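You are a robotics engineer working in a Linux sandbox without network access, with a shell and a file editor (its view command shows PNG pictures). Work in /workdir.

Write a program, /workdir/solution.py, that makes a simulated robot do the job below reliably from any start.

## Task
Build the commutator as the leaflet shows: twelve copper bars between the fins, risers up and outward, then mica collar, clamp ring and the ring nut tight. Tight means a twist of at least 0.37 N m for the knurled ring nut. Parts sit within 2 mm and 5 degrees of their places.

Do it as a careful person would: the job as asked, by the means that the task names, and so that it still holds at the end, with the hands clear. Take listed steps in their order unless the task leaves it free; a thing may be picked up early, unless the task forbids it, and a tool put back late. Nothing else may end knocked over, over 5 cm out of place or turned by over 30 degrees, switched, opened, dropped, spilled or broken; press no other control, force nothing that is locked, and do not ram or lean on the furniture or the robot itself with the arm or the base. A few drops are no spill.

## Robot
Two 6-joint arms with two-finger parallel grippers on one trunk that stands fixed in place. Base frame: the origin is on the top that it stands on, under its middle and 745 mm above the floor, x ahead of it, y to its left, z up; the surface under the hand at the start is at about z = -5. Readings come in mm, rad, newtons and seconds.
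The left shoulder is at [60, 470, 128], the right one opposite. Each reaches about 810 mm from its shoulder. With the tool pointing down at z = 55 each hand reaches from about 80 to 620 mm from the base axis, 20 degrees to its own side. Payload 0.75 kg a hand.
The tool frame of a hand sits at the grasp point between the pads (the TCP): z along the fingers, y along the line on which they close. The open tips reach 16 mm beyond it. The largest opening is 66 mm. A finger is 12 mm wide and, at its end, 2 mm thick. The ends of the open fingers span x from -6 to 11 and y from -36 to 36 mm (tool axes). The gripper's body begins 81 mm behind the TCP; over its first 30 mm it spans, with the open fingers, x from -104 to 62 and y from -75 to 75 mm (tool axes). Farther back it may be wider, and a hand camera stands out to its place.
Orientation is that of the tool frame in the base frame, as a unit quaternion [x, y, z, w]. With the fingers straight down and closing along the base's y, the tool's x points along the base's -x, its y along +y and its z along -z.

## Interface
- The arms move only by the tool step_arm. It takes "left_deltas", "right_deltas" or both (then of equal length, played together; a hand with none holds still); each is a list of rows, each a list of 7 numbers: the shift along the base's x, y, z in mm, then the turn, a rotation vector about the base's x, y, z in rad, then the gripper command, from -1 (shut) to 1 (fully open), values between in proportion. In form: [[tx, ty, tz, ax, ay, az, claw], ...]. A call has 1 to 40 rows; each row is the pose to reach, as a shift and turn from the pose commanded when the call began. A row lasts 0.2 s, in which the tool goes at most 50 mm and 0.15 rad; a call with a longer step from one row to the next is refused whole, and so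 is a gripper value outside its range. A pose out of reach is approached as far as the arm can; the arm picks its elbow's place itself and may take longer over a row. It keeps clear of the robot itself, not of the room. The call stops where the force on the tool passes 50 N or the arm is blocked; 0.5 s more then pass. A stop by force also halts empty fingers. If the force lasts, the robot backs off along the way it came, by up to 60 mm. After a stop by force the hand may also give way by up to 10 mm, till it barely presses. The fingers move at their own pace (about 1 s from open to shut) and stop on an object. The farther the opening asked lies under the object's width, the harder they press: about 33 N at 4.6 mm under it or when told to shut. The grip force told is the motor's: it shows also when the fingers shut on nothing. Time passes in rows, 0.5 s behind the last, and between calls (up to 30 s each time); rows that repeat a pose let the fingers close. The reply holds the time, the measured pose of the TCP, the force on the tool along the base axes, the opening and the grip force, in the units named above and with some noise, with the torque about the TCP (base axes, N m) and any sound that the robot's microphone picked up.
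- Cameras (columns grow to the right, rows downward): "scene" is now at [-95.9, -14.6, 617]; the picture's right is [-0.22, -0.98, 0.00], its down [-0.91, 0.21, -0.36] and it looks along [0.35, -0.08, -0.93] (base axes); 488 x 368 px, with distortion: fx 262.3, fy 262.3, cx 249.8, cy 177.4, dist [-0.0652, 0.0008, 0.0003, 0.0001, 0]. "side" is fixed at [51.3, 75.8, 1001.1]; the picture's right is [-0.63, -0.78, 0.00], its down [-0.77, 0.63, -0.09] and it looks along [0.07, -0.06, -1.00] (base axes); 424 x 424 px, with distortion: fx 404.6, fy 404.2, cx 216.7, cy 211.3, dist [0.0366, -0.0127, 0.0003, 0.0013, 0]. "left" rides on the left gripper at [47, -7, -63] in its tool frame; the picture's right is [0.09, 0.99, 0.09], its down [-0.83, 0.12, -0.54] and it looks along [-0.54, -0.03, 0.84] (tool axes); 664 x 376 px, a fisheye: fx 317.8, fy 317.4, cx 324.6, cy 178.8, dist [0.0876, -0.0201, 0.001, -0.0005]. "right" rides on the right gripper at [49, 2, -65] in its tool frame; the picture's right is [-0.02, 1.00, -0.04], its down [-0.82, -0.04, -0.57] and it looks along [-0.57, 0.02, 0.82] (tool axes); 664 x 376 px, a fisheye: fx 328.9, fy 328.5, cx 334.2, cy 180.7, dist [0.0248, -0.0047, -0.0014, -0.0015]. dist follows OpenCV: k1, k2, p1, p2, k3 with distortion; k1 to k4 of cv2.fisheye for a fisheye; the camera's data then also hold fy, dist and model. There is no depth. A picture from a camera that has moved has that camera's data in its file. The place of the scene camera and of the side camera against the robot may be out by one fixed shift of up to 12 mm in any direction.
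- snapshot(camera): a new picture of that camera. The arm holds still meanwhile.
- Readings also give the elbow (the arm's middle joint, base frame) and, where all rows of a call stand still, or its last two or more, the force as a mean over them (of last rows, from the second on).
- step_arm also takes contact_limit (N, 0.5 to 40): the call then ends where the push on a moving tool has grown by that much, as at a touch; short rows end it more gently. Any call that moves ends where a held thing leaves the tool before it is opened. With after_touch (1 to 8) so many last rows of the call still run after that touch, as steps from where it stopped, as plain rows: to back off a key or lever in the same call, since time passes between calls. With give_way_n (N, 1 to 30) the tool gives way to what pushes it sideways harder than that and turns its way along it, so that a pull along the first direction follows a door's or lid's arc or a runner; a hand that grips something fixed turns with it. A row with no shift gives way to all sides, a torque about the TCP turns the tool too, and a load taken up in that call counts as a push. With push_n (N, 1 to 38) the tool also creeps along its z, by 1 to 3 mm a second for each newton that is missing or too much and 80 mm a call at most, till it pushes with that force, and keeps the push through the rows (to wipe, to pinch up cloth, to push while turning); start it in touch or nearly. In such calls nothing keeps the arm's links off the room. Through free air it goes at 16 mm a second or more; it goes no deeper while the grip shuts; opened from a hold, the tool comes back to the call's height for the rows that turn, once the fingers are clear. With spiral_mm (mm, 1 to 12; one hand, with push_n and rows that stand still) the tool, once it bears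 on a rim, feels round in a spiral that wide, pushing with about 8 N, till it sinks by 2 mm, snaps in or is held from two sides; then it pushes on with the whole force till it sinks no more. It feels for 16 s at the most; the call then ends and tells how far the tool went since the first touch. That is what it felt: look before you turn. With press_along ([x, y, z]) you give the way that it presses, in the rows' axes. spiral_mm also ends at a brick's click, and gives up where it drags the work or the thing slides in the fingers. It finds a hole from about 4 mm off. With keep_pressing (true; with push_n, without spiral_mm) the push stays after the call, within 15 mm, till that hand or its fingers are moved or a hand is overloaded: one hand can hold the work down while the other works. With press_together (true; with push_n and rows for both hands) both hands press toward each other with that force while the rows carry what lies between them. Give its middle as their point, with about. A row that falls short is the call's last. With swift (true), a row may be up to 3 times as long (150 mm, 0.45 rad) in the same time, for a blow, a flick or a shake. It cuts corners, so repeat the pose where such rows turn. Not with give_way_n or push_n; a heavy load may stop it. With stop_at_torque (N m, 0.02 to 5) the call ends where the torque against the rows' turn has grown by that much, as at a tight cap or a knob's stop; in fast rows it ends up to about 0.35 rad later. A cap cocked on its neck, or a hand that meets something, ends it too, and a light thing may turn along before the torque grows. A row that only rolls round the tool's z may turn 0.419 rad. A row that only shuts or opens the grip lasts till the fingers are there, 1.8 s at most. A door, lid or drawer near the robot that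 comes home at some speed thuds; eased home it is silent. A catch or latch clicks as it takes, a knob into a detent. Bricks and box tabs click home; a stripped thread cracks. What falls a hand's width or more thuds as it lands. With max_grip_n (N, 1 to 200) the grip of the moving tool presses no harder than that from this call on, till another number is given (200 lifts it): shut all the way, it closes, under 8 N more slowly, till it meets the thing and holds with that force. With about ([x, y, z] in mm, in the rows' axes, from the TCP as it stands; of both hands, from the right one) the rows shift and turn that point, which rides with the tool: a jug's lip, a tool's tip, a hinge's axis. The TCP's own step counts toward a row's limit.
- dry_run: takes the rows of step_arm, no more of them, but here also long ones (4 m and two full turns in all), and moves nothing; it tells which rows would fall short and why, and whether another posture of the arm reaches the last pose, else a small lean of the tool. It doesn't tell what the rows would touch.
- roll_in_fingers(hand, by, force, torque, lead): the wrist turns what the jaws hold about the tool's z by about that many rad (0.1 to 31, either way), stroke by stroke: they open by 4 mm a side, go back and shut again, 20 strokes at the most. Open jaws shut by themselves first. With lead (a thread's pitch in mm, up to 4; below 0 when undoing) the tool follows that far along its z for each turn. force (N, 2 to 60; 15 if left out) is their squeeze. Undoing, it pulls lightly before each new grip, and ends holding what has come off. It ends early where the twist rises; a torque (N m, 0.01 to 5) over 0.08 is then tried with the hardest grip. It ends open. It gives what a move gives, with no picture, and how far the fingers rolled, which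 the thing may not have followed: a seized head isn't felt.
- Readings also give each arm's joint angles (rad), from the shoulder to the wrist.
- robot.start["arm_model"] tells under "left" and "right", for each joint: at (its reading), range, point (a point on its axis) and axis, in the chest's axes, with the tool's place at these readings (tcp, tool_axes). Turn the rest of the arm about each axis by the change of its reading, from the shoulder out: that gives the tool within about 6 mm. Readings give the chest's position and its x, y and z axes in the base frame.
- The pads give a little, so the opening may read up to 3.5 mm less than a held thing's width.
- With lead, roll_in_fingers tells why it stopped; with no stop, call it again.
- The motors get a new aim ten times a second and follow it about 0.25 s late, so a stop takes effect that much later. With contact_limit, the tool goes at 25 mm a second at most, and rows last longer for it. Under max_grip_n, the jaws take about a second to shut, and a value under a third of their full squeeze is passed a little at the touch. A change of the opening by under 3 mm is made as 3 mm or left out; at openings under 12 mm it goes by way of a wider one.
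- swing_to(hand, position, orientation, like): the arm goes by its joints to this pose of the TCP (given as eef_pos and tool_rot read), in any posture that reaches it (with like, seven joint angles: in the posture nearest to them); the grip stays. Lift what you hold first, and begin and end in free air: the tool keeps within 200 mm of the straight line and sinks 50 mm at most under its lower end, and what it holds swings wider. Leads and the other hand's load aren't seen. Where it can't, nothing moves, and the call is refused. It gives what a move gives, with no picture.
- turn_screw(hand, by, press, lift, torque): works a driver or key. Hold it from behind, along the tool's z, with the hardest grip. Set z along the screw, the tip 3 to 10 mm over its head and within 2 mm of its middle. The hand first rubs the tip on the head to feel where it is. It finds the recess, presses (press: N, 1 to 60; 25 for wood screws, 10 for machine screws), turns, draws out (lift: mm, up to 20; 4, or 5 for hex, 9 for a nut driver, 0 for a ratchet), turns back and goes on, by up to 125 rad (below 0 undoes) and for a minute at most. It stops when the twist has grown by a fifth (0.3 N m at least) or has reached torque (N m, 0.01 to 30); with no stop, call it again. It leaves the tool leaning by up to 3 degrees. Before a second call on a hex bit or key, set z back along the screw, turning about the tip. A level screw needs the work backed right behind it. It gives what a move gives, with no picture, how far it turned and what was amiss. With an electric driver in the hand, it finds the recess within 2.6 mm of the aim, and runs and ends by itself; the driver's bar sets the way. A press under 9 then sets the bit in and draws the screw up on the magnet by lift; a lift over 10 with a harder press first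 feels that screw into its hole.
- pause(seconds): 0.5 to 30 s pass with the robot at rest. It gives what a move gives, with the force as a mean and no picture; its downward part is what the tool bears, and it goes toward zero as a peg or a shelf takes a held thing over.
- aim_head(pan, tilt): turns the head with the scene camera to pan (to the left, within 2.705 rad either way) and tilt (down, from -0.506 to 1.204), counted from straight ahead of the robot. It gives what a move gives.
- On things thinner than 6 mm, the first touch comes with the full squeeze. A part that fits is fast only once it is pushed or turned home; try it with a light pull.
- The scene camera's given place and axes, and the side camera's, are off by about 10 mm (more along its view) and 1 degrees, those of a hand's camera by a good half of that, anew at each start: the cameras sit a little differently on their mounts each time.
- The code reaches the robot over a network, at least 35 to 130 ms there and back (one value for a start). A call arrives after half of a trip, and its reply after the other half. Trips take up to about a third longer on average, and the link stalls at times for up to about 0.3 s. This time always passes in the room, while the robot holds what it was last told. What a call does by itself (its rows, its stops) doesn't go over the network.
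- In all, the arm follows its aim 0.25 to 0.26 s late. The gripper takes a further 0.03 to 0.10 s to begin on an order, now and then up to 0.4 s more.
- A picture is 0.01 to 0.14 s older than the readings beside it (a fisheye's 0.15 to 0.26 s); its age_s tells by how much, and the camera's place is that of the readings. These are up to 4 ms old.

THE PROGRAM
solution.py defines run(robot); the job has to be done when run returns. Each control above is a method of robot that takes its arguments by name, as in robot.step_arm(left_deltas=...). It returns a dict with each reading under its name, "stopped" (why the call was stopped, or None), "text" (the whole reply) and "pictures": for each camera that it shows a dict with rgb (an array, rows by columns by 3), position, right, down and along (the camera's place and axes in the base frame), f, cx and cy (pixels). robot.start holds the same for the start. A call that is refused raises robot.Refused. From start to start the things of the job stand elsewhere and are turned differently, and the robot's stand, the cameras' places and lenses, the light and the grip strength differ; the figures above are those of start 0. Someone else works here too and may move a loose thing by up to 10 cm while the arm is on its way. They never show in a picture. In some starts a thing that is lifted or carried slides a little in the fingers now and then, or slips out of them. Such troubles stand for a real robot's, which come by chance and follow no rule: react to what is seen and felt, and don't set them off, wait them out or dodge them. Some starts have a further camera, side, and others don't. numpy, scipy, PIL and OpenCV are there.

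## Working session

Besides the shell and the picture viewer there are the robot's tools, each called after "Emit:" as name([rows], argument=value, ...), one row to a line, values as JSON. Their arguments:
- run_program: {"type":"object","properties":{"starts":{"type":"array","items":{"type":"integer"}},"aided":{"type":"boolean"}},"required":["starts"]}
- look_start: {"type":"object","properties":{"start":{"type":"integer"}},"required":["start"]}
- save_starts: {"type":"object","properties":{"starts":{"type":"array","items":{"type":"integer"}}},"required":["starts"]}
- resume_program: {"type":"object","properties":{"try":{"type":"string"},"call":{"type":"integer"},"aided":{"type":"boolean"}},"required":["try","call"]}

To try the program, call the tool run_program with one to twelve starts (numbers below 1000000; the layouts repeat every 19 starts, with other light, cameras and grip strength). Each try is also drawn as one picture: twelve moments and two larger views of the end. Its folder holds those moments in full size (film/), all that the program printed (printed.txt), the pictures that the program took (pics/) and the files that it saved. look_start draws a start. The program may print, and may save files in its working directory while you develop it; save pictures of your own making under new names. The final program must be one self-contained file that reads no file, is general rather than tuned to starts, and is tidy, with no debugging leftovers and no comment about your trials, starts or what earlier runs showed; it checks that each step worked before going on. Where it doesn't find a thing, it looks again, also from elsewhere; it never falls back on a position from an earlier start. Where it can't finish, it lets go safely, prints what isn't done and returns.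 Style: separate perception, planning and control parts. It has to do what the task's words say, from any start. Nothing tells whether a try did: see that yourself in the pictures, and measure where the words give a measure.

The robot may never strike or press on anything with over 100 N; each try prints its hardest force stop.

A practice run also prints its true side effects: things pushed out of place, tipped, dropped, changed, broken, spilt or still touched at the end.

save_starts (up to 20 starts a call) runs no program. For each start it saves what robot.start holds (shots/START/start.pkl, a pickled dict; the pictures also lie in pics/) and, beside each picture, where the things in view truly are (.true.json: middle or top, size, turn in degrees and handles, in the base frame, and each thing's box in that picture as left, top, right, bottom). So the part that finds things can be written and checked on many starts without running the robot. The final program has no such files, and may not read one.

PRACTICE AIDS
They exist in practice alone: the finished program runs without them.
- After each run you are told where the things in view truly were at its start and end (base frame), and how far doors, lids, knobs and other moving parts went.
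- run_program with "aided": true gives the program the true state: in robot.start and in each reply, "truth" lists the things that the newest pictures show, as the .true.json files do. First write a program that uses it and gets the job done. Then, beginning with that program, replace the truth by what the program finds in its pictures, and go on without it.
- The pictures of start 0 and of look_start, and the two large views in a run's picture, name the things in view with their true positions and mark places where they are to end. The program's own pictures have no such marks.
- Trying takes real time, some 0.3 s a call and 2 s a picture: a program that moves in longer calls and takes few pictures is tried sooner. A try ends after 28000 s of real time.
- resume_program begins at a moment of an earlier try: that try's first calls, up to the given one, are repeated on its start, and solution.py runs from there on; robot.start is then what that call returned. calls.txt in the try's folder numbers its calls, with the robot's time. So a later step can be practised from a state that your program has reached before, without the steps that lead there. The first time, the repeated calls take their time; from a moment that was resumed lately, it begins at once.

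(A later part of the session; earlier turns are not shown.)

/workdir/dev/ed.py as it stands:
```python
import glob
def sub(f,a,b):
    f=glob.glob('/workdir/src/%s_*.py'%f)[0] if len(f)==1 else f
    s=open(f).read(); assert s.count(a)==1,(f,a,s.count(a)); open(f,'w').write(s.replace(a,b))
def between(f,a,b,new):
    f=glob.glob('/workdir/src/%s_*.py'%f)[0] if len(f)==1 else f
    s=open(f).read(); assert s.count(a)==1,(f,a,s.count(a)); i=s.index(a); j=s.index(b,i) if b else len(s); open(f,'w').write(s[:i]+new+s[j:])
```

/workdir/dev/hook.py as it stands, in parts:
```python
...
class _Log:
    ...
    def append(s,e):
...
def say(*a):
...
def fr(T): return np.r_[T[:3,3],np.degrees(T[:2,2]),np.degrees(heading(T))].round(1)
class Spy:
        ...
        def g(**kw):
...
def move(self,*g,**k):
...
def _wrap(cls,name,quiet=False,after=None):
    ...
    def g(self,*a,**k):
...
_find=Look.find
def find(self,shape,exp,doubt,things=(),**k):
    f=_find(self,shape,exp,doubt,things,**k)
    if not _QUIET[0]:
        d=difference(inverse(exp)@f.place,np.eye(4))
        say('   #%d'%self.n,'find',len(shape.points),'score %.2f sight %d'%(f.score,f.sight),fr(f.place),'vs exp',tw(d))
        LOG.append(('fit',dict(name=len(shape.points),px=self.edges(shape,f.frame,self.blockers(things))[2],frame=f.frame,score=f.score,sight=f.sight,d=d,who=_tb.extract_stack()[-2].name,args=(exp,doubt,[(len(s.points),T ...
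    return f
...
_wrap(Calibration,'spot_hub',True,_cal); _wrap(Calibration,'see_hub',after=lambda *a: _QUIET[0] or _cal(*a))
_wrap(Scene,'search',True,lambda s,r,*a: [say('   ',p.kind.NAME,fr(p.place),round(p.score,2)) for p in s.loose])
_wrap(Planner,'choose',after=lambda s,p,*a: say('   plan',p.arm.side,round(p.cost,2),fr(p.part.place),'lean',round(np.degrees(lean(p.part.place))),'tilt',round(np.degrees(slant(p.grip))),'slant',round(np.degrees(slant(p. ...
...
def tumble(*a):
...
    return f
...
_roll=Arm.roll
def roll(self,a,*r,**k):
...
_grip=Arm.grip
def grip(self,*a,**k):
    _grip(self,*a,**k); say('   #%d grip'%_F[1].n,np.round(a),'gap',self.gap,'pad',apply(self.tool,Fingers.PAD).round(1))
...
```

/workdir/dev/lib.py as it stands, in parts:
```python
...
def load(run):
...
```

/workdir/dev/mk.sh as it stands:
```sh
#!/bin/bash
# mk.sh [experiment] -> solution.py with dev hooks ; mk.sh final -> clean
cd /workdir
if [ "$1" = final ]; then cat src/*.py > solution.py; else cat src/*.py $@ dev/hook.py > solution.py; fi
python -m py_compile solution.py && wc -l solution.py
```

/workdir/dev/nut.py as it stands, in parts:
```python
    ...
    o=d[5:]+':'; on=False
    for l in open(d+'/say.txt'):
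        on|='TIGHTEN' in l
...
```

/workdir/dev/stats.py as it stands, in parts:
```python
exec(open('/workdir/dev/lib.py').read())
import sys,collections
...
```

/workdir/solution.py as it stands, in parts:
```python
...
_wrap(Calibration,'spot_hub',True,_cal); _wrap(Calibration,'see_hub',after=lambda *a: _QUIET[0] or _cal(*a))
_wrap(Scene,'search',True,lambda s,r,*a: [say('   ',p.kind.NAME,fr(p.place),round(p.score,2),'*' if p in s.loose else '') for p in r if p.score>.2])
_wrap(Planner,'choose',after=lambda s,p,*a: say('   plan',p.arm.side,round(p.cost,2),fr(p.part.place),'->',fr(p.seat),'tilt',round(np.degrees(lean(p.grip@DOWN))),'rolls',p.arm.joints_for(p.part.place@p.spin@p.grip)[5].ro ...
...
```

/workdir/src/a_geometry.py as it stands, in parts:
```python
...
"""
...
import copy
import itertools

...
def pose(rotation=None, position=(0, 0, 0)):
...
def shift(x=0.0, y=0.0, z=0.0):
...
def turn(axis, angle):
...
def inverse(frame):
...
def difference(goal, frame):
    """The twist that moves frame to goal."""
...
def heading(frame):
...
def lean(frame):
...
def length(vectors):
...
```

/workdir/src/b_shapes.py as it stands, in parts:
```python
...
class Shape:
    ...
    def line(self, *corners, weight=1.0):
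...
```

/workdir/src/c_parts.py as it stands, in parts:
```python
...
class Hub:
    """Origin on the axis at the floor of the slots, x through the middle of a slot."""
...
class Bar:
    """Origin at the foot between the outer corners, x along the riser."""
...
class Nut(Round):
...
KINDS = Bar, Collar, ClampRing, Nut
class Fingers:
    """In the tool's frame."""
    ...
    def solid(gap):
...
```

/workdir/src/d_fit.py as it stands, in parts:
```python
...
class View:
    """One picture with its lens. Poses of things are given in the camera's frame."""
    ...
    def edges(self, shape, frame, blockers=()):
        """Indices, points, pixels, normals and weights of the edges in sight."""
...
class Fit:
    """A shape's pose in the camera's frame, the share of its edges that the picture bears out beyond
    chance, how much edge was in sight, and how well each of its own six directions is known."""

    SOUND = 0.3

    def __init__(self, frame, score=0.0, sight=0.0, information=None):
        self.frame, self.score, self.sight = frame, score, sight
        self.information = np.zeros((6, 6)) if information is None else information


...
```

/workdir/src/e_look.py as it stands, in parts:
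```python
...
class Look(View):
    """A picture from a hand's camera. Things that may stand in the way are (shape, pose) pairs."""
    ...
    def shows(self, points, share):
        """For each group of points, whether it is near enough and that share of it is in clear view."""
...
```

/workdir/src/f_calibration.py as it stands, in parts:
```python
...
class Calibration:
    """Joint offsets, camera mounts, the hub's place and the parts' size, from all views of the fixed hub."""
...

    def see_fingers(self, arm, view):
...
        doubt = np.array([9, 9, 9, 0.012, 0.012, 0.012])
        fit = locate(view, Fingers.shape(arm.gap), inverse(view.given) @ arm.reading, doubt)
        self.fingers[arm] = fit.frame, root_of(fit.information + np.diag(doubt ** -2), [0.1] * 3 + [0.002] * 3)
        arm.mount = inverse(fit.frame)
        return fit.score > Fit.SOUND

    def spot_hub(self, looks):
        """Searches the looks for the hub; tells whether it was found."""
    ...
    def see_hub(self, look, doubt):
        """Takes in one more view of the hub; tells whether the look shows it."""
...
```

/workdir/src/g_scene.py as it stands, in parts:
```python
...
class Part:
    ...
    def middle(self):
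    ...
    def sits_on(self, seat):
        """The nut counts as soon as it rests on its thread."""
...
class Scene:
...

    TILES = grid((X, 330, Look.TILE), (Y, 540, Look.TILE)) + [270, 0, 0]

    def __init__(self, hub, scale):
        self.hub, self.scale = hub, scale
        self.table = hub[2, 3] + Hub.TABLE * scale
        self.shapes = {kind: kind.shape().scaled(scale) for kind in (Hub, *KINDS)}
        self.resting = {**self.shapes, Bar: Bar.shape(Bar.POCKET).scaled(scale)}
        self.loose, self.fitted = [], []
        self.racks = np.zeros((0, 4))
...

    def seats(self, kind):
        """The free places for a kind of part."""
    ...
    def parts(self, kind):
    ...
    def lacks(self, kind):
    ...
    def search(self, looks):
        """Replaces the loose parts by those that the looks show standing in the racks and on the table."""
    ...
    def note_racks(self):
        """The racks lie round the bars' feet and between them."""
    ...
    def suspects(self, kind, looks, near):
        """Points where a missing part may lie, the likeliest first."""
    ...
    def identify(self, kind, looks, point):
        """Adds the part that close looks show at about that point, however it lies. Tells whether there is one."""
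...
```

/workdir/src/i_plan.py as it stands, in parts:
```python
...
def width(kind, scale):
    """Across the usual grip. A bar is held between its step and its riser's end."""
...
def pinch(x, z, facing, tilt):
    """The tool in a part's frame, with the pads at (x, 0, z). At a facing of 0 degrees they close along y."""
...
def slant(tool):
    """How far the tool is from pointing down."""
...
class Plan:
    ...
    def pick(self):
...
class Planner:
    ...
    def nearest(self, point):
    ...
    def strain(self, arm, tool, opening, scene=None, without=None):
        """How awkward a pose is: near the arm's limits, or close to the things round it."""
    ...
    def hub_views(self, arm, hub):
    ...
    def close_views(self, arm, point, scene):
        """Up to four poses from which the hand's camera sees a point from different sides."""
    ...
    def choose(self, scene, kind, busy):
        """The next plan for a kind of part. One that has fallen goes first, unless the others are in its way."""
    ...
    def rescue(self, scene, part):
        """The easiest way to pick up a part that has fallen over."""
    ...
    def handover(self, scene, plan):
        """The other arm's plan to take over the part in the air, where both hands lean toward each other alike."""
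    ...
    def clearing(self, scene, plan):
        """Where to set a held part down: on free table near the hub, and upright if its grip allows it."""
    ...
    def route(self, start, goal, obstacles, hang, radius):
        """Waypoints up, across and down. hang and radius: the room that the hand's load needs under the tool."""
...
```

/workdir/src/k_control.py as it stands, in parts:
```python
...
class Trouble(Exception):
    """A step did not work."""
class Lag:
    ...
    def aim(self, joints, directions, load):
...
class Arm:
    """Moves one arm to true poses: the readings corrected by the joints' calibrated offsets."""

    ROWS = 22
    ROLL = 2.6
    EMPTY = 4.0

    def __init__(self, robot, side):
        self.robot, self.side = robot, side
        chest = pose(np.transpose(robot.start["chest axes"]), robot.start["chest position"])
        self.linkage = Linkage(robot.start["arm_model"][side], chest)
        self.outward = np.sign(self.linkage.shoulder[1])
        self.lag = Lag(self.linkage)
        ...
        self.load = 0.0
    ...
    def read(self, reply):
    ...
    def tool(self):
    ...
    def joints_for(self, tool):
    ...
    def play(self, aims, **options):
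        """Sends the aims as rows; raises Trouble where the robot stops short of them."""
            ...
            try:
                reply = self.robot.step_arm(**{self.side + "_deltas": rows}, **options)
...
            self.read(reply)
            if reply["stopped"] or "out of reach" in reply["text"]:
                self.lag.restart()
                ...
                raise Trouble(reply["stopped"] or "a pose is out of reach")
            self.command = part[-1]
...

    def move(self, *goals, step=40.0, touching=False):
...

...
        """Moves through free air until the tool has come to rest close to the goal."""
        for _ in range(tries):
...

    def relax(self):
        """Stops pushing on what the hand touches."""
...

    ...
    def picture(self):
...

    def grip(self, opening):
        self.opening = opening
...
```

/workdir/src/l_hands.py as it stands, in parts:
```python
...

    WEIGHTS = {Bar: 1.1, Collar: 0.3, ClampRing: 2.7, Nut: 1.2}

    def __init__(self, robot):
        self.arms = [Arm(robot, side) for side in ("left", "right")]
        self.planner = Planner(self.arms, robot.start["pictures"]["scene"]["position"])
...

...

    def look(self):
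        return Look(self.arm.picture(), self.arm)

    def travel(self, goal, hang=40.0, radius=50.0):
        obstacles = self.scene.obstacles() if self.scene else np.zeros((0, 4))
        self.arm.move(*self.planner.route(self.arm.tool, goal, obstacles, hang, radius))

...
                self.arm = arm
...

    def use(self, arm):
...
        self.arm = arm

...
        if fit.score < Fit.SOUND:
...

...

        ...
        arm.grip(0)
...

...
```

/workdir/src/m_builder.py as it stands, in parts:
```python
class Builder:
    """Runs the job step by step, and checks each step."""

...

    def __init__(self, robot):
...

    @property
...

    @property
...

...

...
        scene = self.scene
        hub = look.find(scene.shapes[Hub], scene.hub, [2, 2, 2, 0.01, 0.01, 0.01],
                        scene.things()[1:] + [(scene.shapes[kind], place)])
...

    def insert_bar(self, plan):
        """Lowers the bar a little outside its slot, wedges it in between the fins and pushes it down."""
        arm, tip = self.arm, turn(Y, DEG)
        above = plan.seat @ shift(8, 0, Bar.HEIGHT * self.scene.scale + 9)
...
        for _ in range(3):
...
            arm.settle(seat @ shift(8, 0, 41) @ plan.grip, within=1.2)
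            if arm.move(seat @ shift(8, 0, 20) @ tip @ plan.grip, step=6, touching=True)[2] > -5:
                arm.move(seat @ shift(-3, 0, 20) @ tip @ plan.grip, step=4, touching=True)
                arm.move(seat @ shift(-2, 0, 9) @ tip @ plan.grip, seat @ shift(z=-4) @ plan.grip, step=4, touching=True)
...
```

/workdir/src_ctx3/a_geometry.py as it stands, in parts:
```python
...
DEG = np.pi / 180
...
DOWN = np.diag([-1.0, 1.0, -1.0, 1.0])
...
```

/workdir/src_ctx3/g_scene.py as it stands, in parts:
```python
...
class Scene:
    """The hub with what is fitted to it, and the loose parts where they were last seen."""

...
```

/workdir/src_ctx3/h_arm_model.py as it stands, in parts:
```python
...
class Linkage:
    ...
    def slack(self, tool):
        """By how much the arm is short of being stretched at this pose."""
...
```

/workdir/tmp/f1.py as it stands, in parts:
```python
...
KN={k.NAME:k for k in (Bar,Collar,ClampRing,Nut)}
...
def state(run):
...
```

```bash
cd /workdir && python - <<'E'
exec(open('dev/ed.py').read())
sub('k','''            reply = self.robot.step_arm(**{self.side + "_deltas": rows}, **options)
''','''            try:
                reply = self.robot.step_arm(**{self.side + "_deltas": rows}, **options)
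            except self.robot.Refused as refusal:
                raise Trouble(refusal) from refusal
''')
sub('k','''            self.command = part[-1]
''','''            self.command = part[-1]
            if self.load and self.gap < self.EMPTY:
                raise Trouble("a part has slipped out of the fingers")
''')
sub('k',"    ROLL = 2.6\n","    ROLL = 2.6\n    EMPTY = 4.0\n")
between('k','    def settle(','    def relax(','''    def settle(self, goal, within=1.5, tries=3):
        """Moves through free air until the tool has come to rest close to the goal."""
        for _ in range(tries):
            left = difference(goal, self.tool)
            if length(left[:3]) > within or length(left[3:]) > within * DEG:
                self.move(goal, step=20)

''')
between('k','    def grip(',None,'''    def grip(self, opening):
        self.opening = opening
        self.play([self.command] * 6)


''')
open('src/l_hands.py','w').write('''class Hands:
    """Moves one arm at a time, and takes, hands over and lets go of parts."""

    WEIGHTS = {Bar: 1.1, Collar: 0.3, ClampRing: 2.7, Nut: 1.2}

    def __init__(self, robot):
        self.arms = [Arm(robot, side) for side in ("left", "right")]
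        self.planner = Planner(self.arms, robot.start["pictures"]["scene"]["position"])
        self.arm = self.arms[0]
        self.scene = self.held = None

    def in_turn(self):
        return sorted(self.arms, key=lambda arm: arm is not self.arm)

    def look(self):
        return Look(self.arm.picture(), self.arm)

    def travel(self, goal, hang=40.0, radius=50.0):
        obstacles = self.scene.obstacles() if self.scene else np.zeros((0, 4))
        self.arm.move(*self.planner.route(self.arm.tool, goal, obstacles, hang, radius))

    def park(self, but=None):
        for arm in self.in_turn():
            parking = self.planner.parking(arm)
            if arm is not but and length(difference(parking, arm.tool)) > 20:
                self.arm = arm
                self.travel(parking)

    def use(self, arm):
        self.park(but=arm)
        self.arm = arm

    def sight(self, part, doubt, tilt):
        """Looks at a part again before the fingers come close to it."""
        kind, things = part.kind, self.scene.things(part)
        if self.held:
            things = [(Fingers.solid(self.held.arm.gap), part.place @ self.held.grip)]
        spin = 0.02 * doubt if kind is Bar else 0.001
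        fit = self.look().find(self.scene.resting[kind], part.place, [doubt] * 3 + [tilt, tilt, spin], things)
        if fit.score < Fit.SOUND:
            self.doubt(part, f"a {kind.NAME} is not where it was seen")
        part.place = fit.place

    def doubt(self, part, reason):
        """Gives up on a part until it has been found anew."""
        if part in self.scene.loose:
            self.scene.loose.remove(part)
            self.scene.lost = part.middle
        raise Trouble(reason)

    def grasp(self, plan, doubt=6.0, tilt=0.025):
        arm, part, name = self.arm, plan.part, plan.part.kind.NAME
        arm.opening = 36 if part.kind is Bar else Fingers.OPEN
        self.travel(plan.pick @ shift(z=-2 * doubt - (23 if part.kind is Bar else 48)))
        self.sight(part, doubt, tilt)
        arm.opening = plan.opening
        arm.settle(plan.pick @ shift(z=-16))
        self.sight(part, 2, tilt)
        if arm.move(plan.pick, step=20, touching=True)[:3] @ plan.pick[:3, 2] > 5:
            self.doubt(part, f"something keeps the fingers from a {name}")
        arm.settle(plan.pick, tries=2)
        arm.grip(0)
        if abs(arm.gap + 1 - plan.width) > 3:
            self.doubt(part, f"the grip missed a {name}")
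        plan.grip = inverse(part.place @ plan.spin) @ arm.tool
        self.held, arm.load = plan, self.WEIGHTS[part.kind]

    def take(self, plan):
        self.use(plan.arm)
        self.grasp(plan)
        self.scene.loose.remove(plan.part)
        self.arm.move(shift(z=22) @ self.arm.tool, step=8)

    def release(self, spare):
        """Stops pressing, opens the fingers by so much and draws them back."""
        arm = self.arm
        if self.held and self.held.arm is arm:
            self.held = None
        arm.load = 0.0
        arm.relax()
        arm.grip(min(arm.gap + spare, Fingers.OPEN))
        arm.move(arm.tool @ shift(z=-22), step=8)

    def see_held(self):
        """Sees how the part lies in the fingers, where it may have slid or swung. Returns the look."""
        plan, look = self.held, self.look()
        kind, pads = plan.part.kind, shift(*Fingers.PAD)
        doubt = [1.5, 3, 3, 0.08, 0.03, 0.03] if kind is Bar else [3, 3, 3, 0.06, 0.06, 0.001]
        for angle in (0, -10, 10, -20, 20):
            expected = look.tool @ pads @ turn(Y, angle * DEG) @ inverse(plan.grip @ pads)
            fit = look.find(self.scene.shapes[kind], expected, doubt)
            if fit.score > Fit.SOUND:
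                plan.grip = inverse(fit.place) @ look.tool
                break
        return look

    def carry(self, place):
        """Brings the held part to a pose, high enough for it to turn over on the way."""
        self.travel(place @ self.held.grip, 85, 70)

    def hand_over(self):
        """Lets the other hand take the held part in its usual grip."""
        giver, taking = self.arm, self.planner.handover(self.scene, self.held)
        self.carry(taking.part.place)
        giver.settle(taking.part.place @ self.held.grip, within=3)
        taking.part.place = giver.tool @ inverse(self.held.grip)
        self.arm = taking.arm
        self.grasp(taking, 10, 0.08)
        self.arm = giver
        self.release(12)
        giver.move(giver.tool @ shift(z=-60))
        self.use(taking.arm)

    def set_down(self):
        arm, plan = self.arm, self.held
        place = self.planner.clearing(self.scene, plan)
        self.carry(shift(z=20) @ place)
        self.see_held()
        arm.settle(shift(z=12) @ place @ plan.grip)
        arm.move(shift(z=-7) @ place @ plan.grip, step=3, touching=True)
        part = Part(plan.part.kind, pose(place[:3, :3], (arm.tool @ inverse(plan.grip))[:3, 3]))
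        self.release(12)
        self.scene.loose.append(part)

    def free(self):
        """After a setback: draws back an empty hand, and sets down what is still held."""
        if self.held and self.held.arm.gap < Arm.EMPTY:
            self.scene.lost = np.r_[self.held.arm.tool[:2, 3], self.scene.table + 25]
            self.held.arm.load, self.held = 0.0, None
        if not self.held or self.held.arm is not self.arm:
            self.release(8)
        if self.held:
            self.use(self.held.arm)
            self.set_down()


class Scout:
    """Takes the hands' cameras round to find things."""

    def __init__(self, hands):
        self.hands, self.planner = hands, hands.planner
        self.surveys = 0

    def visit(self, arm, poses):
        self.hands.use(arm)
        looks = []
        for lookout in poses:
            self.hands.travel(lookout)
            if arm.opening < Fingers.OPEN:
                arm.grip(Fingers.OPEN)
            looks.append(self.hands.look())
        return looks

    def survey(self):
        self.surveys += 1
        return [look for arm in self.hands.in_turn()
                for look in self.visit(arm, self.planner.survey(arm, self.surveys % 2 == 0))]

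    def find_fingers(self, arm, calibration):
        for yaw in (0, -60, 60):
            arm.move(self.planner.parking(arm) @ turn(Z, yaw * DEG))
            if calibration.see_fingers(arm, View(arm.picture())):
                return
        raise Trouble(f"the {arm.side} camera does not show its fingers")

    def explore(self):
        """Finds the hub, calibrates both hands on it, and returns the scene with the parts."""
        calibration = Calibration(self.hands.arms)
        for arm in self.hands.arms:
            arm.opening = Fingers.OPEN
            self.find_fingers(arm, calibration)
        looks = self.survey()
        if not calibration.spot_hub(looks):
            raise Trouble("the hub is not to be seen")
        for arm in self.hands.in_turn():
            views = self.visit(arm, self.planner.hub_views(arm, calibration.hub))
            if not sum(calibration.see_hub(look, 10) for look in views):
                raise Trouble(f"the {arm.side} camera does not show the hub")
        scene = Scene(calibration.hub, calibration.scale)
        scene.search(looks)
        return scene

    def examine(self, scene, kind, point):
        """Looks closely for a part round a point; tells whether it is there."""
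        arm = self.planner.nearest(point)
        looks = self.visit(arm, self.planner.close_views(arm, point, scene))
        if len(looks) < 2:
            return False
        closer = [spot for spot in scene.suspects(kind, looks, point) if length(spot - point) < 35]
        return any(scene.identify(kind, looks, spot) for spot in closer[:1] + [point])

    def seek(self, scene, kind):
        """Finds a missing part: first among all that stands upright, then wherever something like it shows."""
        near, scene.lost = scene.hub[:3, 3] + 40 * Z if scene.lost is None else scene.lost, None
        looks = self.survey()
        scene.search(looks)
        scene.loose = [part for part in scene.loose if part.kind is not kind or length(part.middle - near) > 20]
        if scene.lacks(kind):
            points = scene.suspects(kind, looks, near)[:4] + [near]
            if not any(self.examine(scene, kind, point) for point in points):
                raise Trouble(f"a {kind.NAME} is not to be found")


''')
open('src/m_builder.py','w').write('''class Builder:
    """Runs the job step by step, and checks each step."""

    SETBACKS, REPEATS = 16, 4
    TIGHT, AMPLY_TIGHT = 0.45, 0.6

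    def __init__(self, robot):
        self.hands = Hands(robot)
        self.scout = Scout(self.hands)
        self.drags = []
        self.tight = False

    @property
    def arm(self):
        return self.hands.arm

    @property
    def scene(self):
        return self.hands.scene

    # ------------------------------------------------------------------------------ fitting a part

    def as_seen(self, look, seat, kind, place):
        """The seat as this look shows the hub, past a part at place."""
        scene = self.scene
        hub = look.find(scene.shapes[Hub], scene.hub, [2, 2, 2, 0.01, 0.01, 0.01],
                        scene.things()[1:] + [(scene.shapes[kind], place)])
        return hub.place @ inverse(scene.hub) @ seat if hub.score > Fit.SOUND and hub.sight > 60 else seat

    def insert_bar(self, plan):
        """Lowers the bar a little outside its slot, wedges it in between the fins and pushes it down."""
        arm, tip = self.arm, turn(Y, DEG)
        above = plan.seat @ shift(8, 0, Bar.HEIGHT * self.scene.scale + 9)
        self.hands.travel(above @ plan.grip, plan.grip[2, 3] + 9, Bar.RADIUS + 8)
        for _ in range(3):
            look = self.hands.see_held()
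            seat = self.as_seen(look, plan.seat, Bar, look.tool @ inverse(plan.grip))
            arm.settle(seat @ shift(8, 0, 41) @ plan.grip, within=1.2)
            if arm.move(seat @ shift(8, 0, 20) @ tip @ plan.grip, step=6, touching=True)[2] > -5:
                arm.move(seat @ shift(-3, 0, 20) @ tip @ plan.grip, step=4, touching=True)
                arm.move(seat @ shift(-2, 0, 9) @ tip @ plan.grip, seat @ shift(z=-4) @ plan.grip, step=4, touching=True)
                if (inverse(seat) @ arm.tool @ inverse(plan.grip))[2, 3] < 1.5:
                    return self.hands.release(8)
            arm.move(shift(z=20) @ arm.tool, above @ plan.grip, step=8)
        raise Trouble("a bar does not go into its slot")

    def slip_on(self, plan):
        """Lowers a round part over the shaft as far as it goes."""
        arm, kind, k = self.arm, plan.part.kind, self.scene.scale
        top = k * (Hub.SHAFT_TOP - kind.SEAT)
        bottom = top - 10 * k if kind is Nut else 0
        self.hands.travel(plan.seat @ shift(z=top + 15) @ plan.grip, plan.grip[2, 3] + 15, kind.RADIUS + 15)
        for _ in range(3):
            arm.settle(plan.seat @ shift(z=top + 8) @ plan.grip)
            self.hands.see_held()
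            arm.settle(plan.seat @ shift(z=top + 4) @ plan.grip, within=1.0, tries=5)
            if all(arm.move(plan.seat @ shift(z=z) @ plan.grip, step=4, touching=True)[2] > -6.5
                   for z in (top - 8, (top + bottom) / 2 - 6, bottom - 4)):
                return self.hands.release(12)
        raise Trouble(f"the {kind.NAME} does not go over the shaft")

    def inspect(self, plan):
        """Counts a part as fitted once a look shows it in its seat."""
        scene, kind = self.scene, plan.part.kind
        scene.lost = Part(kind, plan.seat).middle
        self.arm.opening = 50 if kind is Bar else Fingers.OPEN
        for height, yaw in ((55, 0), (75, 40)):
            view = shift(z=height) @ plan.seat @ plan.grip
            self.arm.move(view @ turn(Z, -yaw * DEG * np.sign(self.arm.joints[5])), step=20)
            look = self.hands.look()
            seat = self.as_seen(look, plan.seat, kind, plan.seat)
            fit = look.find(scene.shapes[kind], seat @ shift(z=6 * (kind is Nut)),
                            [2, 2, 4, 0.03, 0.03, 0.03 if kind is Bar else 0.001], scene.things())
            if fit.score > Fit.SOUND and Part(kind, fit.place).sits_on(seat):
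                scene.fitted.append(Part(kind, plan.seat))
                scene.lost = None
                return
        raise Trouble(f"a {kind.NAME} is not in its seat")

    def fit(self, kind):
        """Fits one more part of this kind, or stands up one that has fallen over."""
        plan = self.hands.planner.choose(self.scene, kind, self.arm)
        if plan.cost >= Planner.IMPOSSIBLE:
            self.hands.doubt(plan.part, f"a {kind.NAME} is out of reach")
        self.hands.take(plan)
        if plan.seat is None:
            if not plan.from_above:
                self.hands.hand_over()
            self.hands.set_down()
        else:
            (self.insert_bar if kind is Bar else self.slip_on)(plan)
            self.inspect(plan)

    # ------------------------------------------------------------------------------ the nut

    def over_nut(self, height, wind):
        """Opens the hand over the nut with the wrist wound back. Returns the nut's height and the pose to grip it."""
        scene, seat = self.scene, self.scene.fitted[-1].place
        grip = pinch(0, Nut.HEIGHT * scene.scale - 2, 0, 0)
        grip = turn(Z, self.arm.joints_for(seat @ grip)[5] + wind) @ grip
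        self.arm.opening = width(Nut, scene.scale) + 13
        for above in (16, 40):
            self.hands.travel(seat @ shift(z=height + above) @ grip, hang=0)
            fit = self.hands.look().find(scene.shapes[Nut], seat @ shift(z=height), [2, 2, 3, 0.03, 0.03, 0.001],
                                         scene.things()[:1])
            if fit.score > Fit.SOUND:
                return fit.place[2, 3] - seat[2, 3], pose(seat[:3, :3], fit.place[:3, 3]) @ grip
        scene.lost = scene.fitted.pop().middle
        raise Trouble("the ring nut is not on the shaft")

    def stroke(self, step):
        """Turns the nut as far as the wrist goes. Returns the most twist on it, beyond that of turning freely."""
        arm = self.arm
        with contextlib.suppress(Trouble):
            arm.roll(Arm.ROLL - 0.3 - arm.joints[5], Nut.PITCH, step, stop_at_torque=0.35)
            self.drags.append(arm.torque[2])
            return 0.0
        drag, most = np.median(self.drags[:3] or [0.2]), 0.0
        for _ in range(24):
            arm.roll(DEG, Nut.PITCH)
            rise = arm.torque[2] - drag - most
            most += max(rise, 0)
            if most > self.AMPLY_TIGHT or (most > self.TIGHT and rise < 0.02) or (most > 0 and rise < -0.2):
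                break
        return most

    def tighten(self):
        over = shift(z=70) @ self.scene.fitted[-1].place @ DOWN
        arm = self.hands.planner.nearest(over[:3, 3])
        self.hands.use(arm)
        self.hands.travel(over @ turn(Z, -arm.joints_for(over)[5]))
        height = 6.0
        for count in range(10):
            height, grip = self.over_nut(height, Arm.ROLL - count % 3 * 10 * DEG)
            arm.settle(grip, within=1.2, tries=4)
            arm.grip(0)
            arm.relax()
            on_nut = -4 < arm.gap - width(Nut, self.scene.scale) < 1
            twist = self.stroke(0.1 if height > 3 else 0.05) if on_nut else 0.0
            arm.grip(min(arm.gap + 13, Fingers.OPEN))
            if twist > self.TIGHT:
                break
        else:
            raise Trouble("the fingers cannot get the ring nut tight")
        if self.over_nut(height, -arm.joints[5])[0] > 3:
            raise Trouble("the ring nut is tight above its seat")
        self.tight = True

    # ------------------------------------------------------------------------------ the whole job

    def step(self):
        if self.scene is None:
            self.hands.scene = self.scout.explore()
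        kind = next(filter(self.scene.seats, KINDS), None)
        if kind is None:
            self.tighten()
        elif self.scene.lost is not None or not self.scene.parts(kind):
            self.scout.seek(self.scene, kind)
        else:
            self.fit(kind)

    def build(self):
        """Works until the job is done or setbacks keep coming; returns the last of them if it is not done."""
        setbacks = []
        while True:
            try:
                if setbacks:
                    self.hands.free()
                while not self.tight:
                    self.step()
                return None
            except Trouble as trouble:
                setbacks.append(str(trouble))
                if len(setbacks) > self.SETBACKS or setbacks.count(setbacks[-1]) > self.REPEATS:
                    return setbacks[-1]

    def leave(self):
        """Lets go of everything and takes both hands clear of the work."""
        for _ in range(3):
            with contextlib.suppress(Trouble):
                self.hands.free()
                return self.hands.park()

    def undone(self):
        if self.scene is None:
            return "no part is fitted"
        missing = [f"{len(self.scene.seats(kind))} x {kind.NAME} not fitted" for kind in KINDS if self.scene.seats(kind)]
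        return ", ".join(missing + ["ring nut not made tight in its seat"])


def run(robot):
    builder = Builder(robot)
    try:
        obstacle = builder.build()
    finally:
        builder.leave()
    if obstacle:
        print(f"Not done: {builder.undone()} ({obstacle}).")
    else:
        print("Done: twelve bars, the collar and the clamp ring are fitted, and the ring nut is tight.")
''')
sub('a',"import copy\n","import contextlib\nimport copy\n")
sub('f',"        return fit.score\n","        return fit.score > Fit.SOUND\n")
sub('f',"    def see_fingers(self, arm, view):\n",'    def see_fingers(self, arm, view):\n        """Finds how the camera sits on the hand; tells whether the view shows the fingers."""\n')
sub('g',"        self.racks = np.zeros((0, 4))\n","        self.racks = np.zeros((0, 4))\n        self.lost = None\n")
sub('g','''    """The hub with what is fitted to it, and the loose parts where they were last seen."""''','''    """The hub with what is fitted to it, the loose parts where they were last seen, and where one was lost."""''')
# hook
h='dev/hook.py'
sub(h,"for p in r if p.score>.2])","for p in s.loose])")
sub(h,",'*' if p in s.loose else '')",")")
between(h,"_wrap(Planner,'choose'","_roll=Arm.roll",'''_wrap(Planner,'choose',after=lambda s,p,*a: say('   plan',p.arm.side,round(p.cost,2),fr(p.part.place),'lean',round(np.degrees(lean(p.part.place))),'tilt',round(np.degrees(slant(p.grip))),'slant',round(np.degrees(slant(p.pick))),'width',round(p.width,1),round(p.opening),'roll',p.arm.joints_for(p.pick)[5].round(2),*(['RESCUE'] if p.seat is None else ['->',fr(p.seat),p.arm.joints_for(p.seat@p.grip)[5].round(2),'slack',p.arm.linkage.slack(p.seat@p.grip).round()])))
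for _c,_ns in((Builder,('insert_bar','slip_on','inspect','over_nut','tighten','leave')),(Hands,('take','release','hand_over','set_down','free','see_held')),(Scout,('survey','seek'))):
    for _n in _ns: _wrap(_c,_n)
_wrap(Scout,'examine',after=lambda s,r,sc,k,p: say('   examined',p.round(),r))
_wrap(Scene,'suspects',True,lambda s,r,*a: say('   ',[p.round().tolist() for p in r[:5]]))
_wrap(Scene,'identify',True)
_wrap(Builder,'stroke',after=lambda s,r,*a: (say('   twist',r,s.drags),r and print('twist',round(r,2))))
_tumble=tumble
def tumble(*a):
    f=_tumble(*a); say('   tumble %.2f'%f.score,fr(f.frame),'lean',round(np.degrees(lean(f.frame))))
    for l in a[0]: LOG.append(('fit',dict(name='t',px=l.edges(a[1],inverse(l.camera)@f.frame)[2],score=f.score,sight=f.sight,d=np.zeros(6),who='tumble'),None,l.n))
    return f
_locate=locate
def locate(*a,**k):
    f=_locate(*a,**k); say('   fingers %.2f'%f.score); return f
def _ti(self,m):
    Exception.__init__(self,m)
    if 'torque' not in str(m) and 'twist' not in str(m): say('TROUBLE',m); print('trouble #%d'%_F[1].n,str(m)[:90])
Trouble.__init__=_ti
''')
E
cat dev/stats.py; grep -h "stopped" runs/016*/say.txt | sed 's/.*stopped in row [0-9]*//' | cut -c1-150 | sort | uniq -c | sort -rn | head -5
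grep -h -A1 SEE_FINGERS runs/01[5678]*/say.txt | grep score | awk '{printf "%.2f\n",$2}' | sort -n | uniq | head -8 | tr '\n' ' '
python - <<'E'
exec(open('/workdir/dev/lib.py').read())
import collections,re
S=collections.defaultdict(list); G=[]
for d in sorted(glob.glob('/workdir/runs/016*')):
    st,LOG=load(d.split('/')[-1]); k=[kw for a,kw,r,n in LOG if a=='cal'][-1]; sc=k['scale']
    for a,kw,r,n in LOG:
        if a=='fit': S[kw['who'],kw['name']].append(kw['score'])
    t=open(d+'/say.txt').read()
    if 'GRASP_NUT' in t:
        t=t[t.index('GRASP_NUT'):]; g=np.array([float(x) for x in re.findall(r'grip \[0\] gap ([\d.]+)',t)])-45*sc
        hs=[float(x.split()[2])-k['hub'][2,3]-Nut.SEAT*sc for x in re.findall(r'sight \d+ \[(.*?)\]',t)]
        print(d[-8:],round(sc,3),g.min().round(1),g.max().round(1),np.round(hs[:7],1))
for k,v in S.items(): print(k,len(v),np.round(np.sort(v)[:4],2),np.median(v).round(2))
E
```

```text
exec(open('/workdir/dev/lib.py').read())
import sys,collections
np.set_printoptions(precision=1)
for RUN in sys.argv[1:]:
    st,LOG=load(RUN); R=collections.defaultdict(list)
    for k,kw,r,n in LOG:
        if k=='fit': R[kw['who'],kw['name']].append(np.r_[kw['d'][:3],np.degrees(kw['d'][3:])])
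    print(RUN,[kw for k,kw,r,n in LOG if k=='cal'][-1]['scale'].round(3))
    for k in (('inspect',494),('line_up',494),('line_up',2007)):
        a=np.array(R[k]); print('   ',k,a.mean(0),a.std(0),np.abs(a).max(0))
    print('   ',*[(k[1],R[k][0]) for k in R if k[0]=='inspect' and k[1] in(532,632)])
     15  (right hand): the torque grew by the amount asked; the commanded pose is now the measured one']
      2  (left hand): the torque grew by the amount asked; the commanded pose is now the measured one']
      1  (right hand): the held thing left the tool; the commanded pose is now the measured one']
      1  (right hand): the held thing left the tool; the commanded pose is now the measured one
0.66 0.67 0.68 0.69 0.70 0.71 0.72 0.73 _start10 1.047 -2.0 -0.9 [6.4 5.2 3.9 3.1 2.1 1.1]
_start11 1.015 -2.1 -0.8 [6.2 5.  3.8 2.8 1.5 0.1 0.1]
_start12 0.996 -2.3 -1.1 [4.7 3.4 2.4 1.2 0.3]
_start16 0.97 -2.2 -1.1 [ 5.   3.9  2.5  1.8  0.7 -0.6]
_start17 0.988 -1.6 -1.0 [6.1 4.7 3.9 2.9 1.8 0.5]
6_start4 0.985 -2.2 -0.9 [5.2 4.6 3.6 2.6 1.1 0.2]
6_start5 1.042 -2.1 -1.1 [5.  4.9 4.  2.6 1.7 0.2]
6_start8 1.041 -1.7 -0.7 [5.1 3.9 2.8 1.3 0.5]
6_start9 0.993 -2.2 -0.9 [4.4 3.5 3.1 1.8 0.6]
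('see_hub', 2007) 60 [0.45 0.47 0.48 0.48] 0.52
('sight', 386) 240 [0.31 0.37 0.41 0.41] 0.58
('line_up', 494) 120 [0.43 0.45 0.47 0.48] 0.59
('line_up', 2007) 149 [0.36 0.36 0.38 0.39] 0.47
('inspect', 2007) 137 [0.35 0.37 0.37 0.38] 0.48
('inspect', 494) 119 [0.53 0.53 0.53 0.53] 0.61
('sight', 532) 18 [0.47 0.48 0.49 0.52] 0.59
('line_up', 532) 11 [0.37 0.38 0.39 0.39] 0.5
('inspect', 532) 9 [0.45 0.45 0.46 0.48] 0.48
('sight', 632) 19 [0.02 0.43 0.45 0.45] 0.51
('line_up', 632) 9 [0.36 0.38 0.44 0.48] 0.49
('inspect', 632) 9 [0.43 0.45 0.45 0.47] 0.49
('sight', 288) 18 [0.4  0.44 0.44 0.46] 0.5
('line_up', 288) 9 [0.36 0.36 0.36 0.4 ] 0.41
('grasp_nut', 288) 59 [0.4  0.4  0.4  0.41] 0.49
```

```bash
cd /workdir && python - <<'E'
exec(open('dev/ed.py').read())
s=open('src/l_hands.py').read().replace('self.doubt(part','self.forget(part').replace('def doubt(self, part','def forget(self, part'); open('src/l_hands.py','w').write(s)
sub('m','self.hands.doubt(','self.hands.forget(')
sub('d','''six directions is known."""

    SOUND = 0.3
''','''six directions is known.

    A thing counts as found from the score SOUND on, and as still in its place from FAINT on.
    """

    FAINT, SOUND = 0.23, 0.3
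''')
sub('l','''        if fit.score < Fit.SOUND:
            self.forget''','''        if fit.score < Fit.FAINT:
            self.forget''')
sub('m','''            if fit.score > Fit.SOUND:
                return fit.place[2, 3]''','''            if fit.score > Fit.FAINT:
                return fit.place[2, 3]''')
E
cat > dev/e10.py <<'E'
# practice only: open the fingers on the way now and then, to exercise the recovery
DROP=dict(p={Bar:.4,Collar:.3,ClampRing:.8,Nut:.4},most=7,stop=None,seed=1)
_travel=Hands.travel; _D=dict(n=0,last=False,rng=None)
def travel(self,goal,hang=40.,radius=50.):
    plan=self.held; arm=self.arm
    if plan and plan.arm is arm and plan.seat is not None:
        if _D['rng'] is None: _D['rng']=np.random.default_rng([DROP['seed'],int(abs(arm.robot.start['left_eef_pos'][0])*10),int(arm.robot.start['pictures']['left']['f']*10)])
        rng=_D['rng']
        if not _D['last'] and _D['n']<DROP['most'] and rng.random()<DROP['p'][plan.part.kind]:
            _D['n']+=1; _D['last']=True
            path=[arm.joints]
            for g in self.planner.route(arm.tool,goal,self.scene.obstacles(),hang,radius): path+=arm.linkage.line(path[-1],arm.joints_for(g),40,.12)
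            share=rng.uniform(0,1); n=int(share*(len(path)-1))
            aims=[arm.lag.aim(j,np.zeros(6),arm.load) for j in path[1:n+3]]; aims+=aims[-1:]*7
            if len(aims)>40: k=len(aims)-30; arm.play(aims[:k]); aims=aims[k:]; n-=k
            op=2*(arm.gap+9)/66-1
            arm.read(arm.robot.step_arm(**{arm.side+'_deltas':[difference(a,arm.command).tolist()+[op if n<=i<n+3 else -1] for i,a in enumerate(aims)]})); arm.command=aims[-1]
            say('DROPPED',plan.part.kind.NAME,round(share,2),arm.tool[:3,3])
            raise Trouble('let go %s no %d at %.2f'%(plan.part.kind.NAME,_D['n'],share))
        _D['last']=False
    return _travel(self,goal,hang,radius)
Hands.travel=travel
Builder.SETBACKS=24
_step=Builder.step
def step(self):
    _step(self)
    if DROP['stop'] and len(self.scene.fitted)>=DROP['stop']: self.tight=True
Builder.step=step
E
echo "DROP.update(p={Bar:1},stop=2)" > tmp/o.py; dev/mk.sh dev/e10.py tmp/o.py
```

```text
1982 solution.py
```

Emit:
run_program(starts=[16,2], aided=true)

```text
start 16: the program ran to its end; ended at 409 s after 146 calls; force stops 0; side effects: none; picture: runs/019_start16/film.png
truly, at the start (base frame, mm): copper bar middle [209.0, 205.0, 23.0], turned -5.0 degrees; copper bar middle [199.0, 165.0, 23.0], turned -14.0 degrees; copper bar middle [189.0, 124.0, 23.0], turned -14.0 degrees; copper bar middle [272.0, 189.0, 23.0], turned -14.0 degrees; copper bar middle [262.0, 149.0, 23.0], turned -14.0 degrees; copper bar middle [252.0, 109.0, 23.0], turned -14.0 degrees; copper bar middle [165.0, -195.0, 23.0], turned 48.0 degrees; copper bar middle [196.0, -223.0, 23.0], turned 48.0 degrees; copper bar middle [227.0, -251.0, 23.0], turned 48.0 degrees; copper bar middle [209.0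, -147.0, 23.0], turned 48.0 degrees; copper bar middle [240.0, -175.0, 23.0], turned 48.0 degrees; copper bar middle [270.0, -202.0, 23.0], turned 36.0 degrees; mica collar middle [387.0, 143.0, 4.0], turned -104.0 degrees; steel clamp ring middle [397.0, -149.0, 6.0], turned -112.0 degrees; knurled ring nut middle [421.0, -246.0, 1.0], turned -76.0 degrees; pocket block middle [215.0, -202.0, 3.0], turned -42.0 degrees
truly, at the end (base frame, mm): copper bar middle [208.0, 205.0, 23.0], turned -17.0 degrees; copper bar middle [199.0, 165.0, 23.0], turned -14.0 degrees; copper bar middle [189.0, 124.0, 23.0], turned -15.0 degrees; copper bar middle [272.0, 190.0, 23.0], turned -14.0 degrees; copper bar middle [262.0, 149.0, 23.0], turned -14.0 degrees; copper bar middle [252.0, 109.0, 23.0], turned -14.0 degrees; copper bar middle [165.0, -195.0, 23.0], turned 48.0 degrees; copper bar middle [196.0, -223.0, 23.0], turned 48.0 degrees; copper bar middle [227.0, -251.0, 23.0], turned 48.0 degrees; copper bar middle [209.0, -147.0, 23.0], turned 48.0 degrees; copper bar middle [240.0, -175.0, 23.0], turned 48.0 degrees; copper bar middle [270.0, -202.0, 23.0], turned 36.0 degrees; mica collar middle [387.0, 143.0, 4.0], turned -104.0 degrees; steel clamp ring middle [397.0, -149.0, 6.0], turned -112.0 degrees; knurled ring nut middle [421.0, -246.0, 1.0], turned -76.0 degrees; pocket block middle [215.0, -202.0, 3.0], turned -42.0 degrees
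trouble #70 let go copper bar no 1 at 0.12
x((agree(looks, shape, place, doubt, things) for _, place in found), key=lambda fit: fit.score * fit.sight)
  File "solution.py", line 735, in <genexpr>
    return max((agree(looks, shape, place, doubt, things) for _, place in found), key=lambda fit: fit.score * fit.sight)
                ~~~~~^^^^^^^^^^^^^^^^^^^^^^^^^^^^^^^^^^^^
  File "solution.py", line 718, in agree
    fits = [look.find(shape, place, share * doubt, things, refine) for look in looks]
            ~~~~~~~~~^^^^^^^^^^^^^^^^^^^^^^^^^^^^^^^^^^^^^^^^^^^^^
TypeError: find() takes from 4 to 5 positional arguments but 6 were given

cpu 73 MB 247

start 2: the program ran to its end; ended at 403 s after 146 calls; force stops 0; side effects: none; picture: runs/019_start2/film.png
truly, at the start (base frame, mm): copper bar middle [200.0, 192.0, 28.0], turned 24.0 degrees; copper bar middle [218.0, 151.0, 28.0], turned 24.0 degrees; copper bar middle [236.0, 111.0, 28.0], turned 24.0 degrees; copper bar middle [263.0, 219.0, 28.0], turned 24.0 degrees; copper bar middle [281.0, 179.0, 28.0], turned 24.0 degrees; copper bar middle [299.0, 138.0, 28.0], turned 24.0 degrees; copper bar middle [116.0, -166.0, 28.0], turned -5.0 degrees; copper bar middle [117.0, -211.0, 28.0], turned 1.0 degrees; copper bar middle [117.0, -255.0, 28.0], turned 1.0 degrees; copper bar middle [185.0, -166.0, 28.0], turned 1.0 degrees; copper bar middle [185.0, -210.0, 28.0], turned 1.0 degrees; copper bar middle [186.0, -254.0, 28.0], turned 1.0 degrees; mica collar middle [383.0, 86.0, 7.0], turned -117.0 degrees; steel clamp ring middle [326.0, -191.0, 9.0], turned -85.0 degrees; knurled ring nut middle [262.0, -315.0, 4.0], turned -88.0 degrees; pocket block middle [245.0, 163.0,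 6.0], turned -66.0 degrees
truly, at the end (base frame, mm): copper bar middle [200.0, 191.0, 28.0], turned 24.0 degrees; copper bar middle [218.0, 151.0, 28.0], turned 24.0 degrees; copper bar middle [236.0, 109.0, 28.0], turned 29.0 degrees; copper bar middle [263.0, 219.0, 28.0], turned 24.0 degrees; copper bar middle [281.0, 179.0, 28.0], turned 24.0 degrees; copper bar middle [299.0, 138.0, 28.0], turned 24.0 degrees; copper bar middle [116.0, -166.0, 28.0], turned -5.0 degrees; copper bar middle [117.0, -211.0, 28.0], turned 1.0 degrees; copper bar middle [117.0, -255.0, 28.0], turned 1.0 degrees; copper bar middle [185.0, -166.0, 28.0], turned 1.0 degrees; copper bar middle [185.0, -210.0, 28.0], turned 1.0 degrees; copper bar middle [186.0, -254.0, 28.0], turned 1.0 degrees; mica collar middle [383.0, 86.0, 7.0], turned -117.0 degrees; steel clamp ring middle [326.0, -191.0, 9.0], turned -85.0 degrees; knurled ring nut middle [262.0, -315.0, 4.0], turned -88.0 degrees; pocket block middle [146.0, -210.0, 6.0], turned -89.0 degrees
trouble #70 let go copper bar no 1 at 0.03
x((agree(looks, shape, place, doubt, things) for _, place in found), key=lambda fit: fit.score * fit.sight)
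  File "solution.py", line 735, in <genexpr>
    return max((agree(looks, shape, place, doubt, things) for _, place in found), key=lambda fit: fit.score * fit.sight)
                ~~~~~^^^^^^^^^^^^^^^^^^^^^^^^^^^^^^^^^^^^
  File "solution.py", line 718, in agree
    fits = [look.find(shape, place, share * doubt, things, refine) for look in looks]
            ~~~~~~~~~^^^^^^^^^^^^^^^^^^^^^^^^^^^^^^^^^^^^^^^^^^^^^
TypeError: find() takes from 4 to 5 positional arguments but 6 were given

cpu 71 MB 246
```

```bash
cd /workdir && sed -i 's/^def find(self,shape,exp,doubt,things=(),\*\*k):/def find(self,shape,exp,doubt,things=(),*m,**k):/; s/f=_find(self,shape,exp,doubt,things,\*\*k)/f=_find(self,shape,exp,doubt,things,*m,**k)/' dev/hook.py && cat > tmp/f4.py <<'E'
__name__='x'
exec(open('/workdir/tmp/f1.py').read())
np.set_printoptions(precision=1)
for f in sorted(glob.glob('/workdir/tmp/01[78]*_[br].pkl')):
    run=f.split('/')[-1][:-6]
    sc,look,surv,fallen=state(run); arms=sorted({look(n).arm for n in (surv[0],surv[-1])},key=lambda a:a.side)
    P=Planner(arms,arms[0].robot.start['pictures']['scene']['position'])
    h=heading(sc.loose[0].place)
    sc.loose=[Part(Bar,shift(*p)@turn(Z,h)) for p in sc.pockets]; sc.note_racks()
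    sc.loose=[Part(KN[a],b) for a,b in pickle.load(open(f,'rb'))]
    for part in list(sc.loose):
        if not part.fallen: continue
        t=time.time(); p=P.rescue(sc,part); out=[run,part.kind.NAME[:6],part.middle.round(),'lean',round(np.degrees(lean(part.place))),p.arm.side,'cost %.1f'%p.cost,'tilt',round(np.degrees(slant(p.grip))),'slant',round(np.degrees(slant(p.pick))),'w %.0f %.0f'%(p.width,p.opening)]
        if p.cost<1e4:
            if not p.from_above:
                q=P.handover(sc,p); out+=['HO %.1f'%q.cost,p.arm.joints_for(q.part.place@p.grip)[3:],q.arm.joints_for(q.pick)[3:]]; p=q
            c=P.clearing(sc,p); o=sc.obstacles(); out+=['down',c[:2,3],'room %.0f'%(length(o[:,:2]-c[:2,3])-o[:,2]).min(),'%.1f'%P.strain(p.arm,c@p.grip,p.opening,sc)]
        print(*out,'t %.1f'%(time.time()-t))
E
python tmp/f4.py
```

```text
017_start2 clamp  [ 400. -199.    7.] lean 179 right cost 1.3 tilt 180 slant 1 w 19 34 HO 0.1 [2.2 1.  2.2] [ 2.2  0.9 -0.7] down [120.   0.] room 57 0.0 t 0.5
017_start9 copper [151. -32.   1.] lean 89 right cost 8.2 tilt 105 slant 16 w 21 29 HO 0.0 [ 0.8  0.8 -1.1] [ 0.7  0.8 -0.6] down [340. 120.] room 56 0.0 t 0.5
017_start9 copper [228. -85.  16.] lean 89 right cost 20.3 tilt 45 slant 46 w 18 26 down [320.   0.] room 42 0.0 t 0.4
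017_start9 copper [127. 195.  21.] lean 48 left cost 1.3 tilt 45 slant 15 w 18 33 down [340. 120.] room 56 0.1 t 0.4
017_start9 copper [161. 133.  15.] lean 83 left cost 3.8 tilt 105 slant 23 w 15 30 HO 0.1 [ 0.8  0.7 -2.1] [ 0.7  0.9 -1. ] down [320.   0.] room 42 0.0 t 0.5
017_start9 clamp  [394. -67.   1.] lean 179 right cost 1.5 tilt 180 slant 1 w 19 34 HO 0.1 [2.2 1.1 2.2] [ 2.1  0.9 -0.8] down [280. 200.] room 59 0.0 t 0.5
018_start11 copper [96. 63. -0.] lean 89 left cost 10.1 tilt 105 slant 22 w 16 24 HO 0.0 [0.8 0.8 1.1] [ 0.7  0.8 -1. ] down [ 340. -100.] room 57 0.0 t 0.4
018_start16 mica c [385. 146. -18.] lean 179 left cost 30.1 tilt 180 slant 1 w 22 37 HO 0.0 [2.2 1.  1. ] [2.2 0.9 0.7] down [140.  20.] room 57 0.0 t 0.5
018_start16 clamp  [ 463. -188.    1.] lean 179 right cost 2.1 tilt 180 slant 1 w 18 33 HO 0.0 [ 2.3  1.  -1. ] [ 2.2  0.9 -0.7] down [140.  20.] room 57 0.0 t 0.5
018_start2 clamp  [ 296. -190.    6.] lean 178 right cost 1.0 tilt 180 slant 2 w 19 34 HO 0.0 [ 2.2  1.  -0.9] [ 2.2  0.9 -0.7] down [120.   0.] room 57 0.0 t 0.5
018_start9 copper [213. -30.   3.] lean 89 right cost 22.9 tilt 105 slant 16 w 21 29 HO 0.1 [0.8 0.8 2. ] [ 0.7  0.8 -0.6] down [340. 120.] room 56 0.0 t 0.5
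018_start9 copper [  95. -120.    3.] lean 90 right cost 1.5 tilt 105 slant 16 w 21 36 HO 0.1 [0.8 0.8 2. ] [ 0.7  0.8 -0.6] down [340. 120.] room 56 0.0 t 0.5
018_start9 copper [206. 145.   4.] lean 81 left cost 12.8 tilt 45 slant 38 w 18 26 down [340. 120.] room 56 0.1 t 0.4
018_start9 mica c [ 376. -235.  -16.] lean 179 right cost 23.6 tilt 180 slant 1 w 23 38 HO 0.0 [ 2.2  1.  -0.9] [ 2.1  0.9 -0.8] down [280. 200.] room 59 0.0 t 0.5
```

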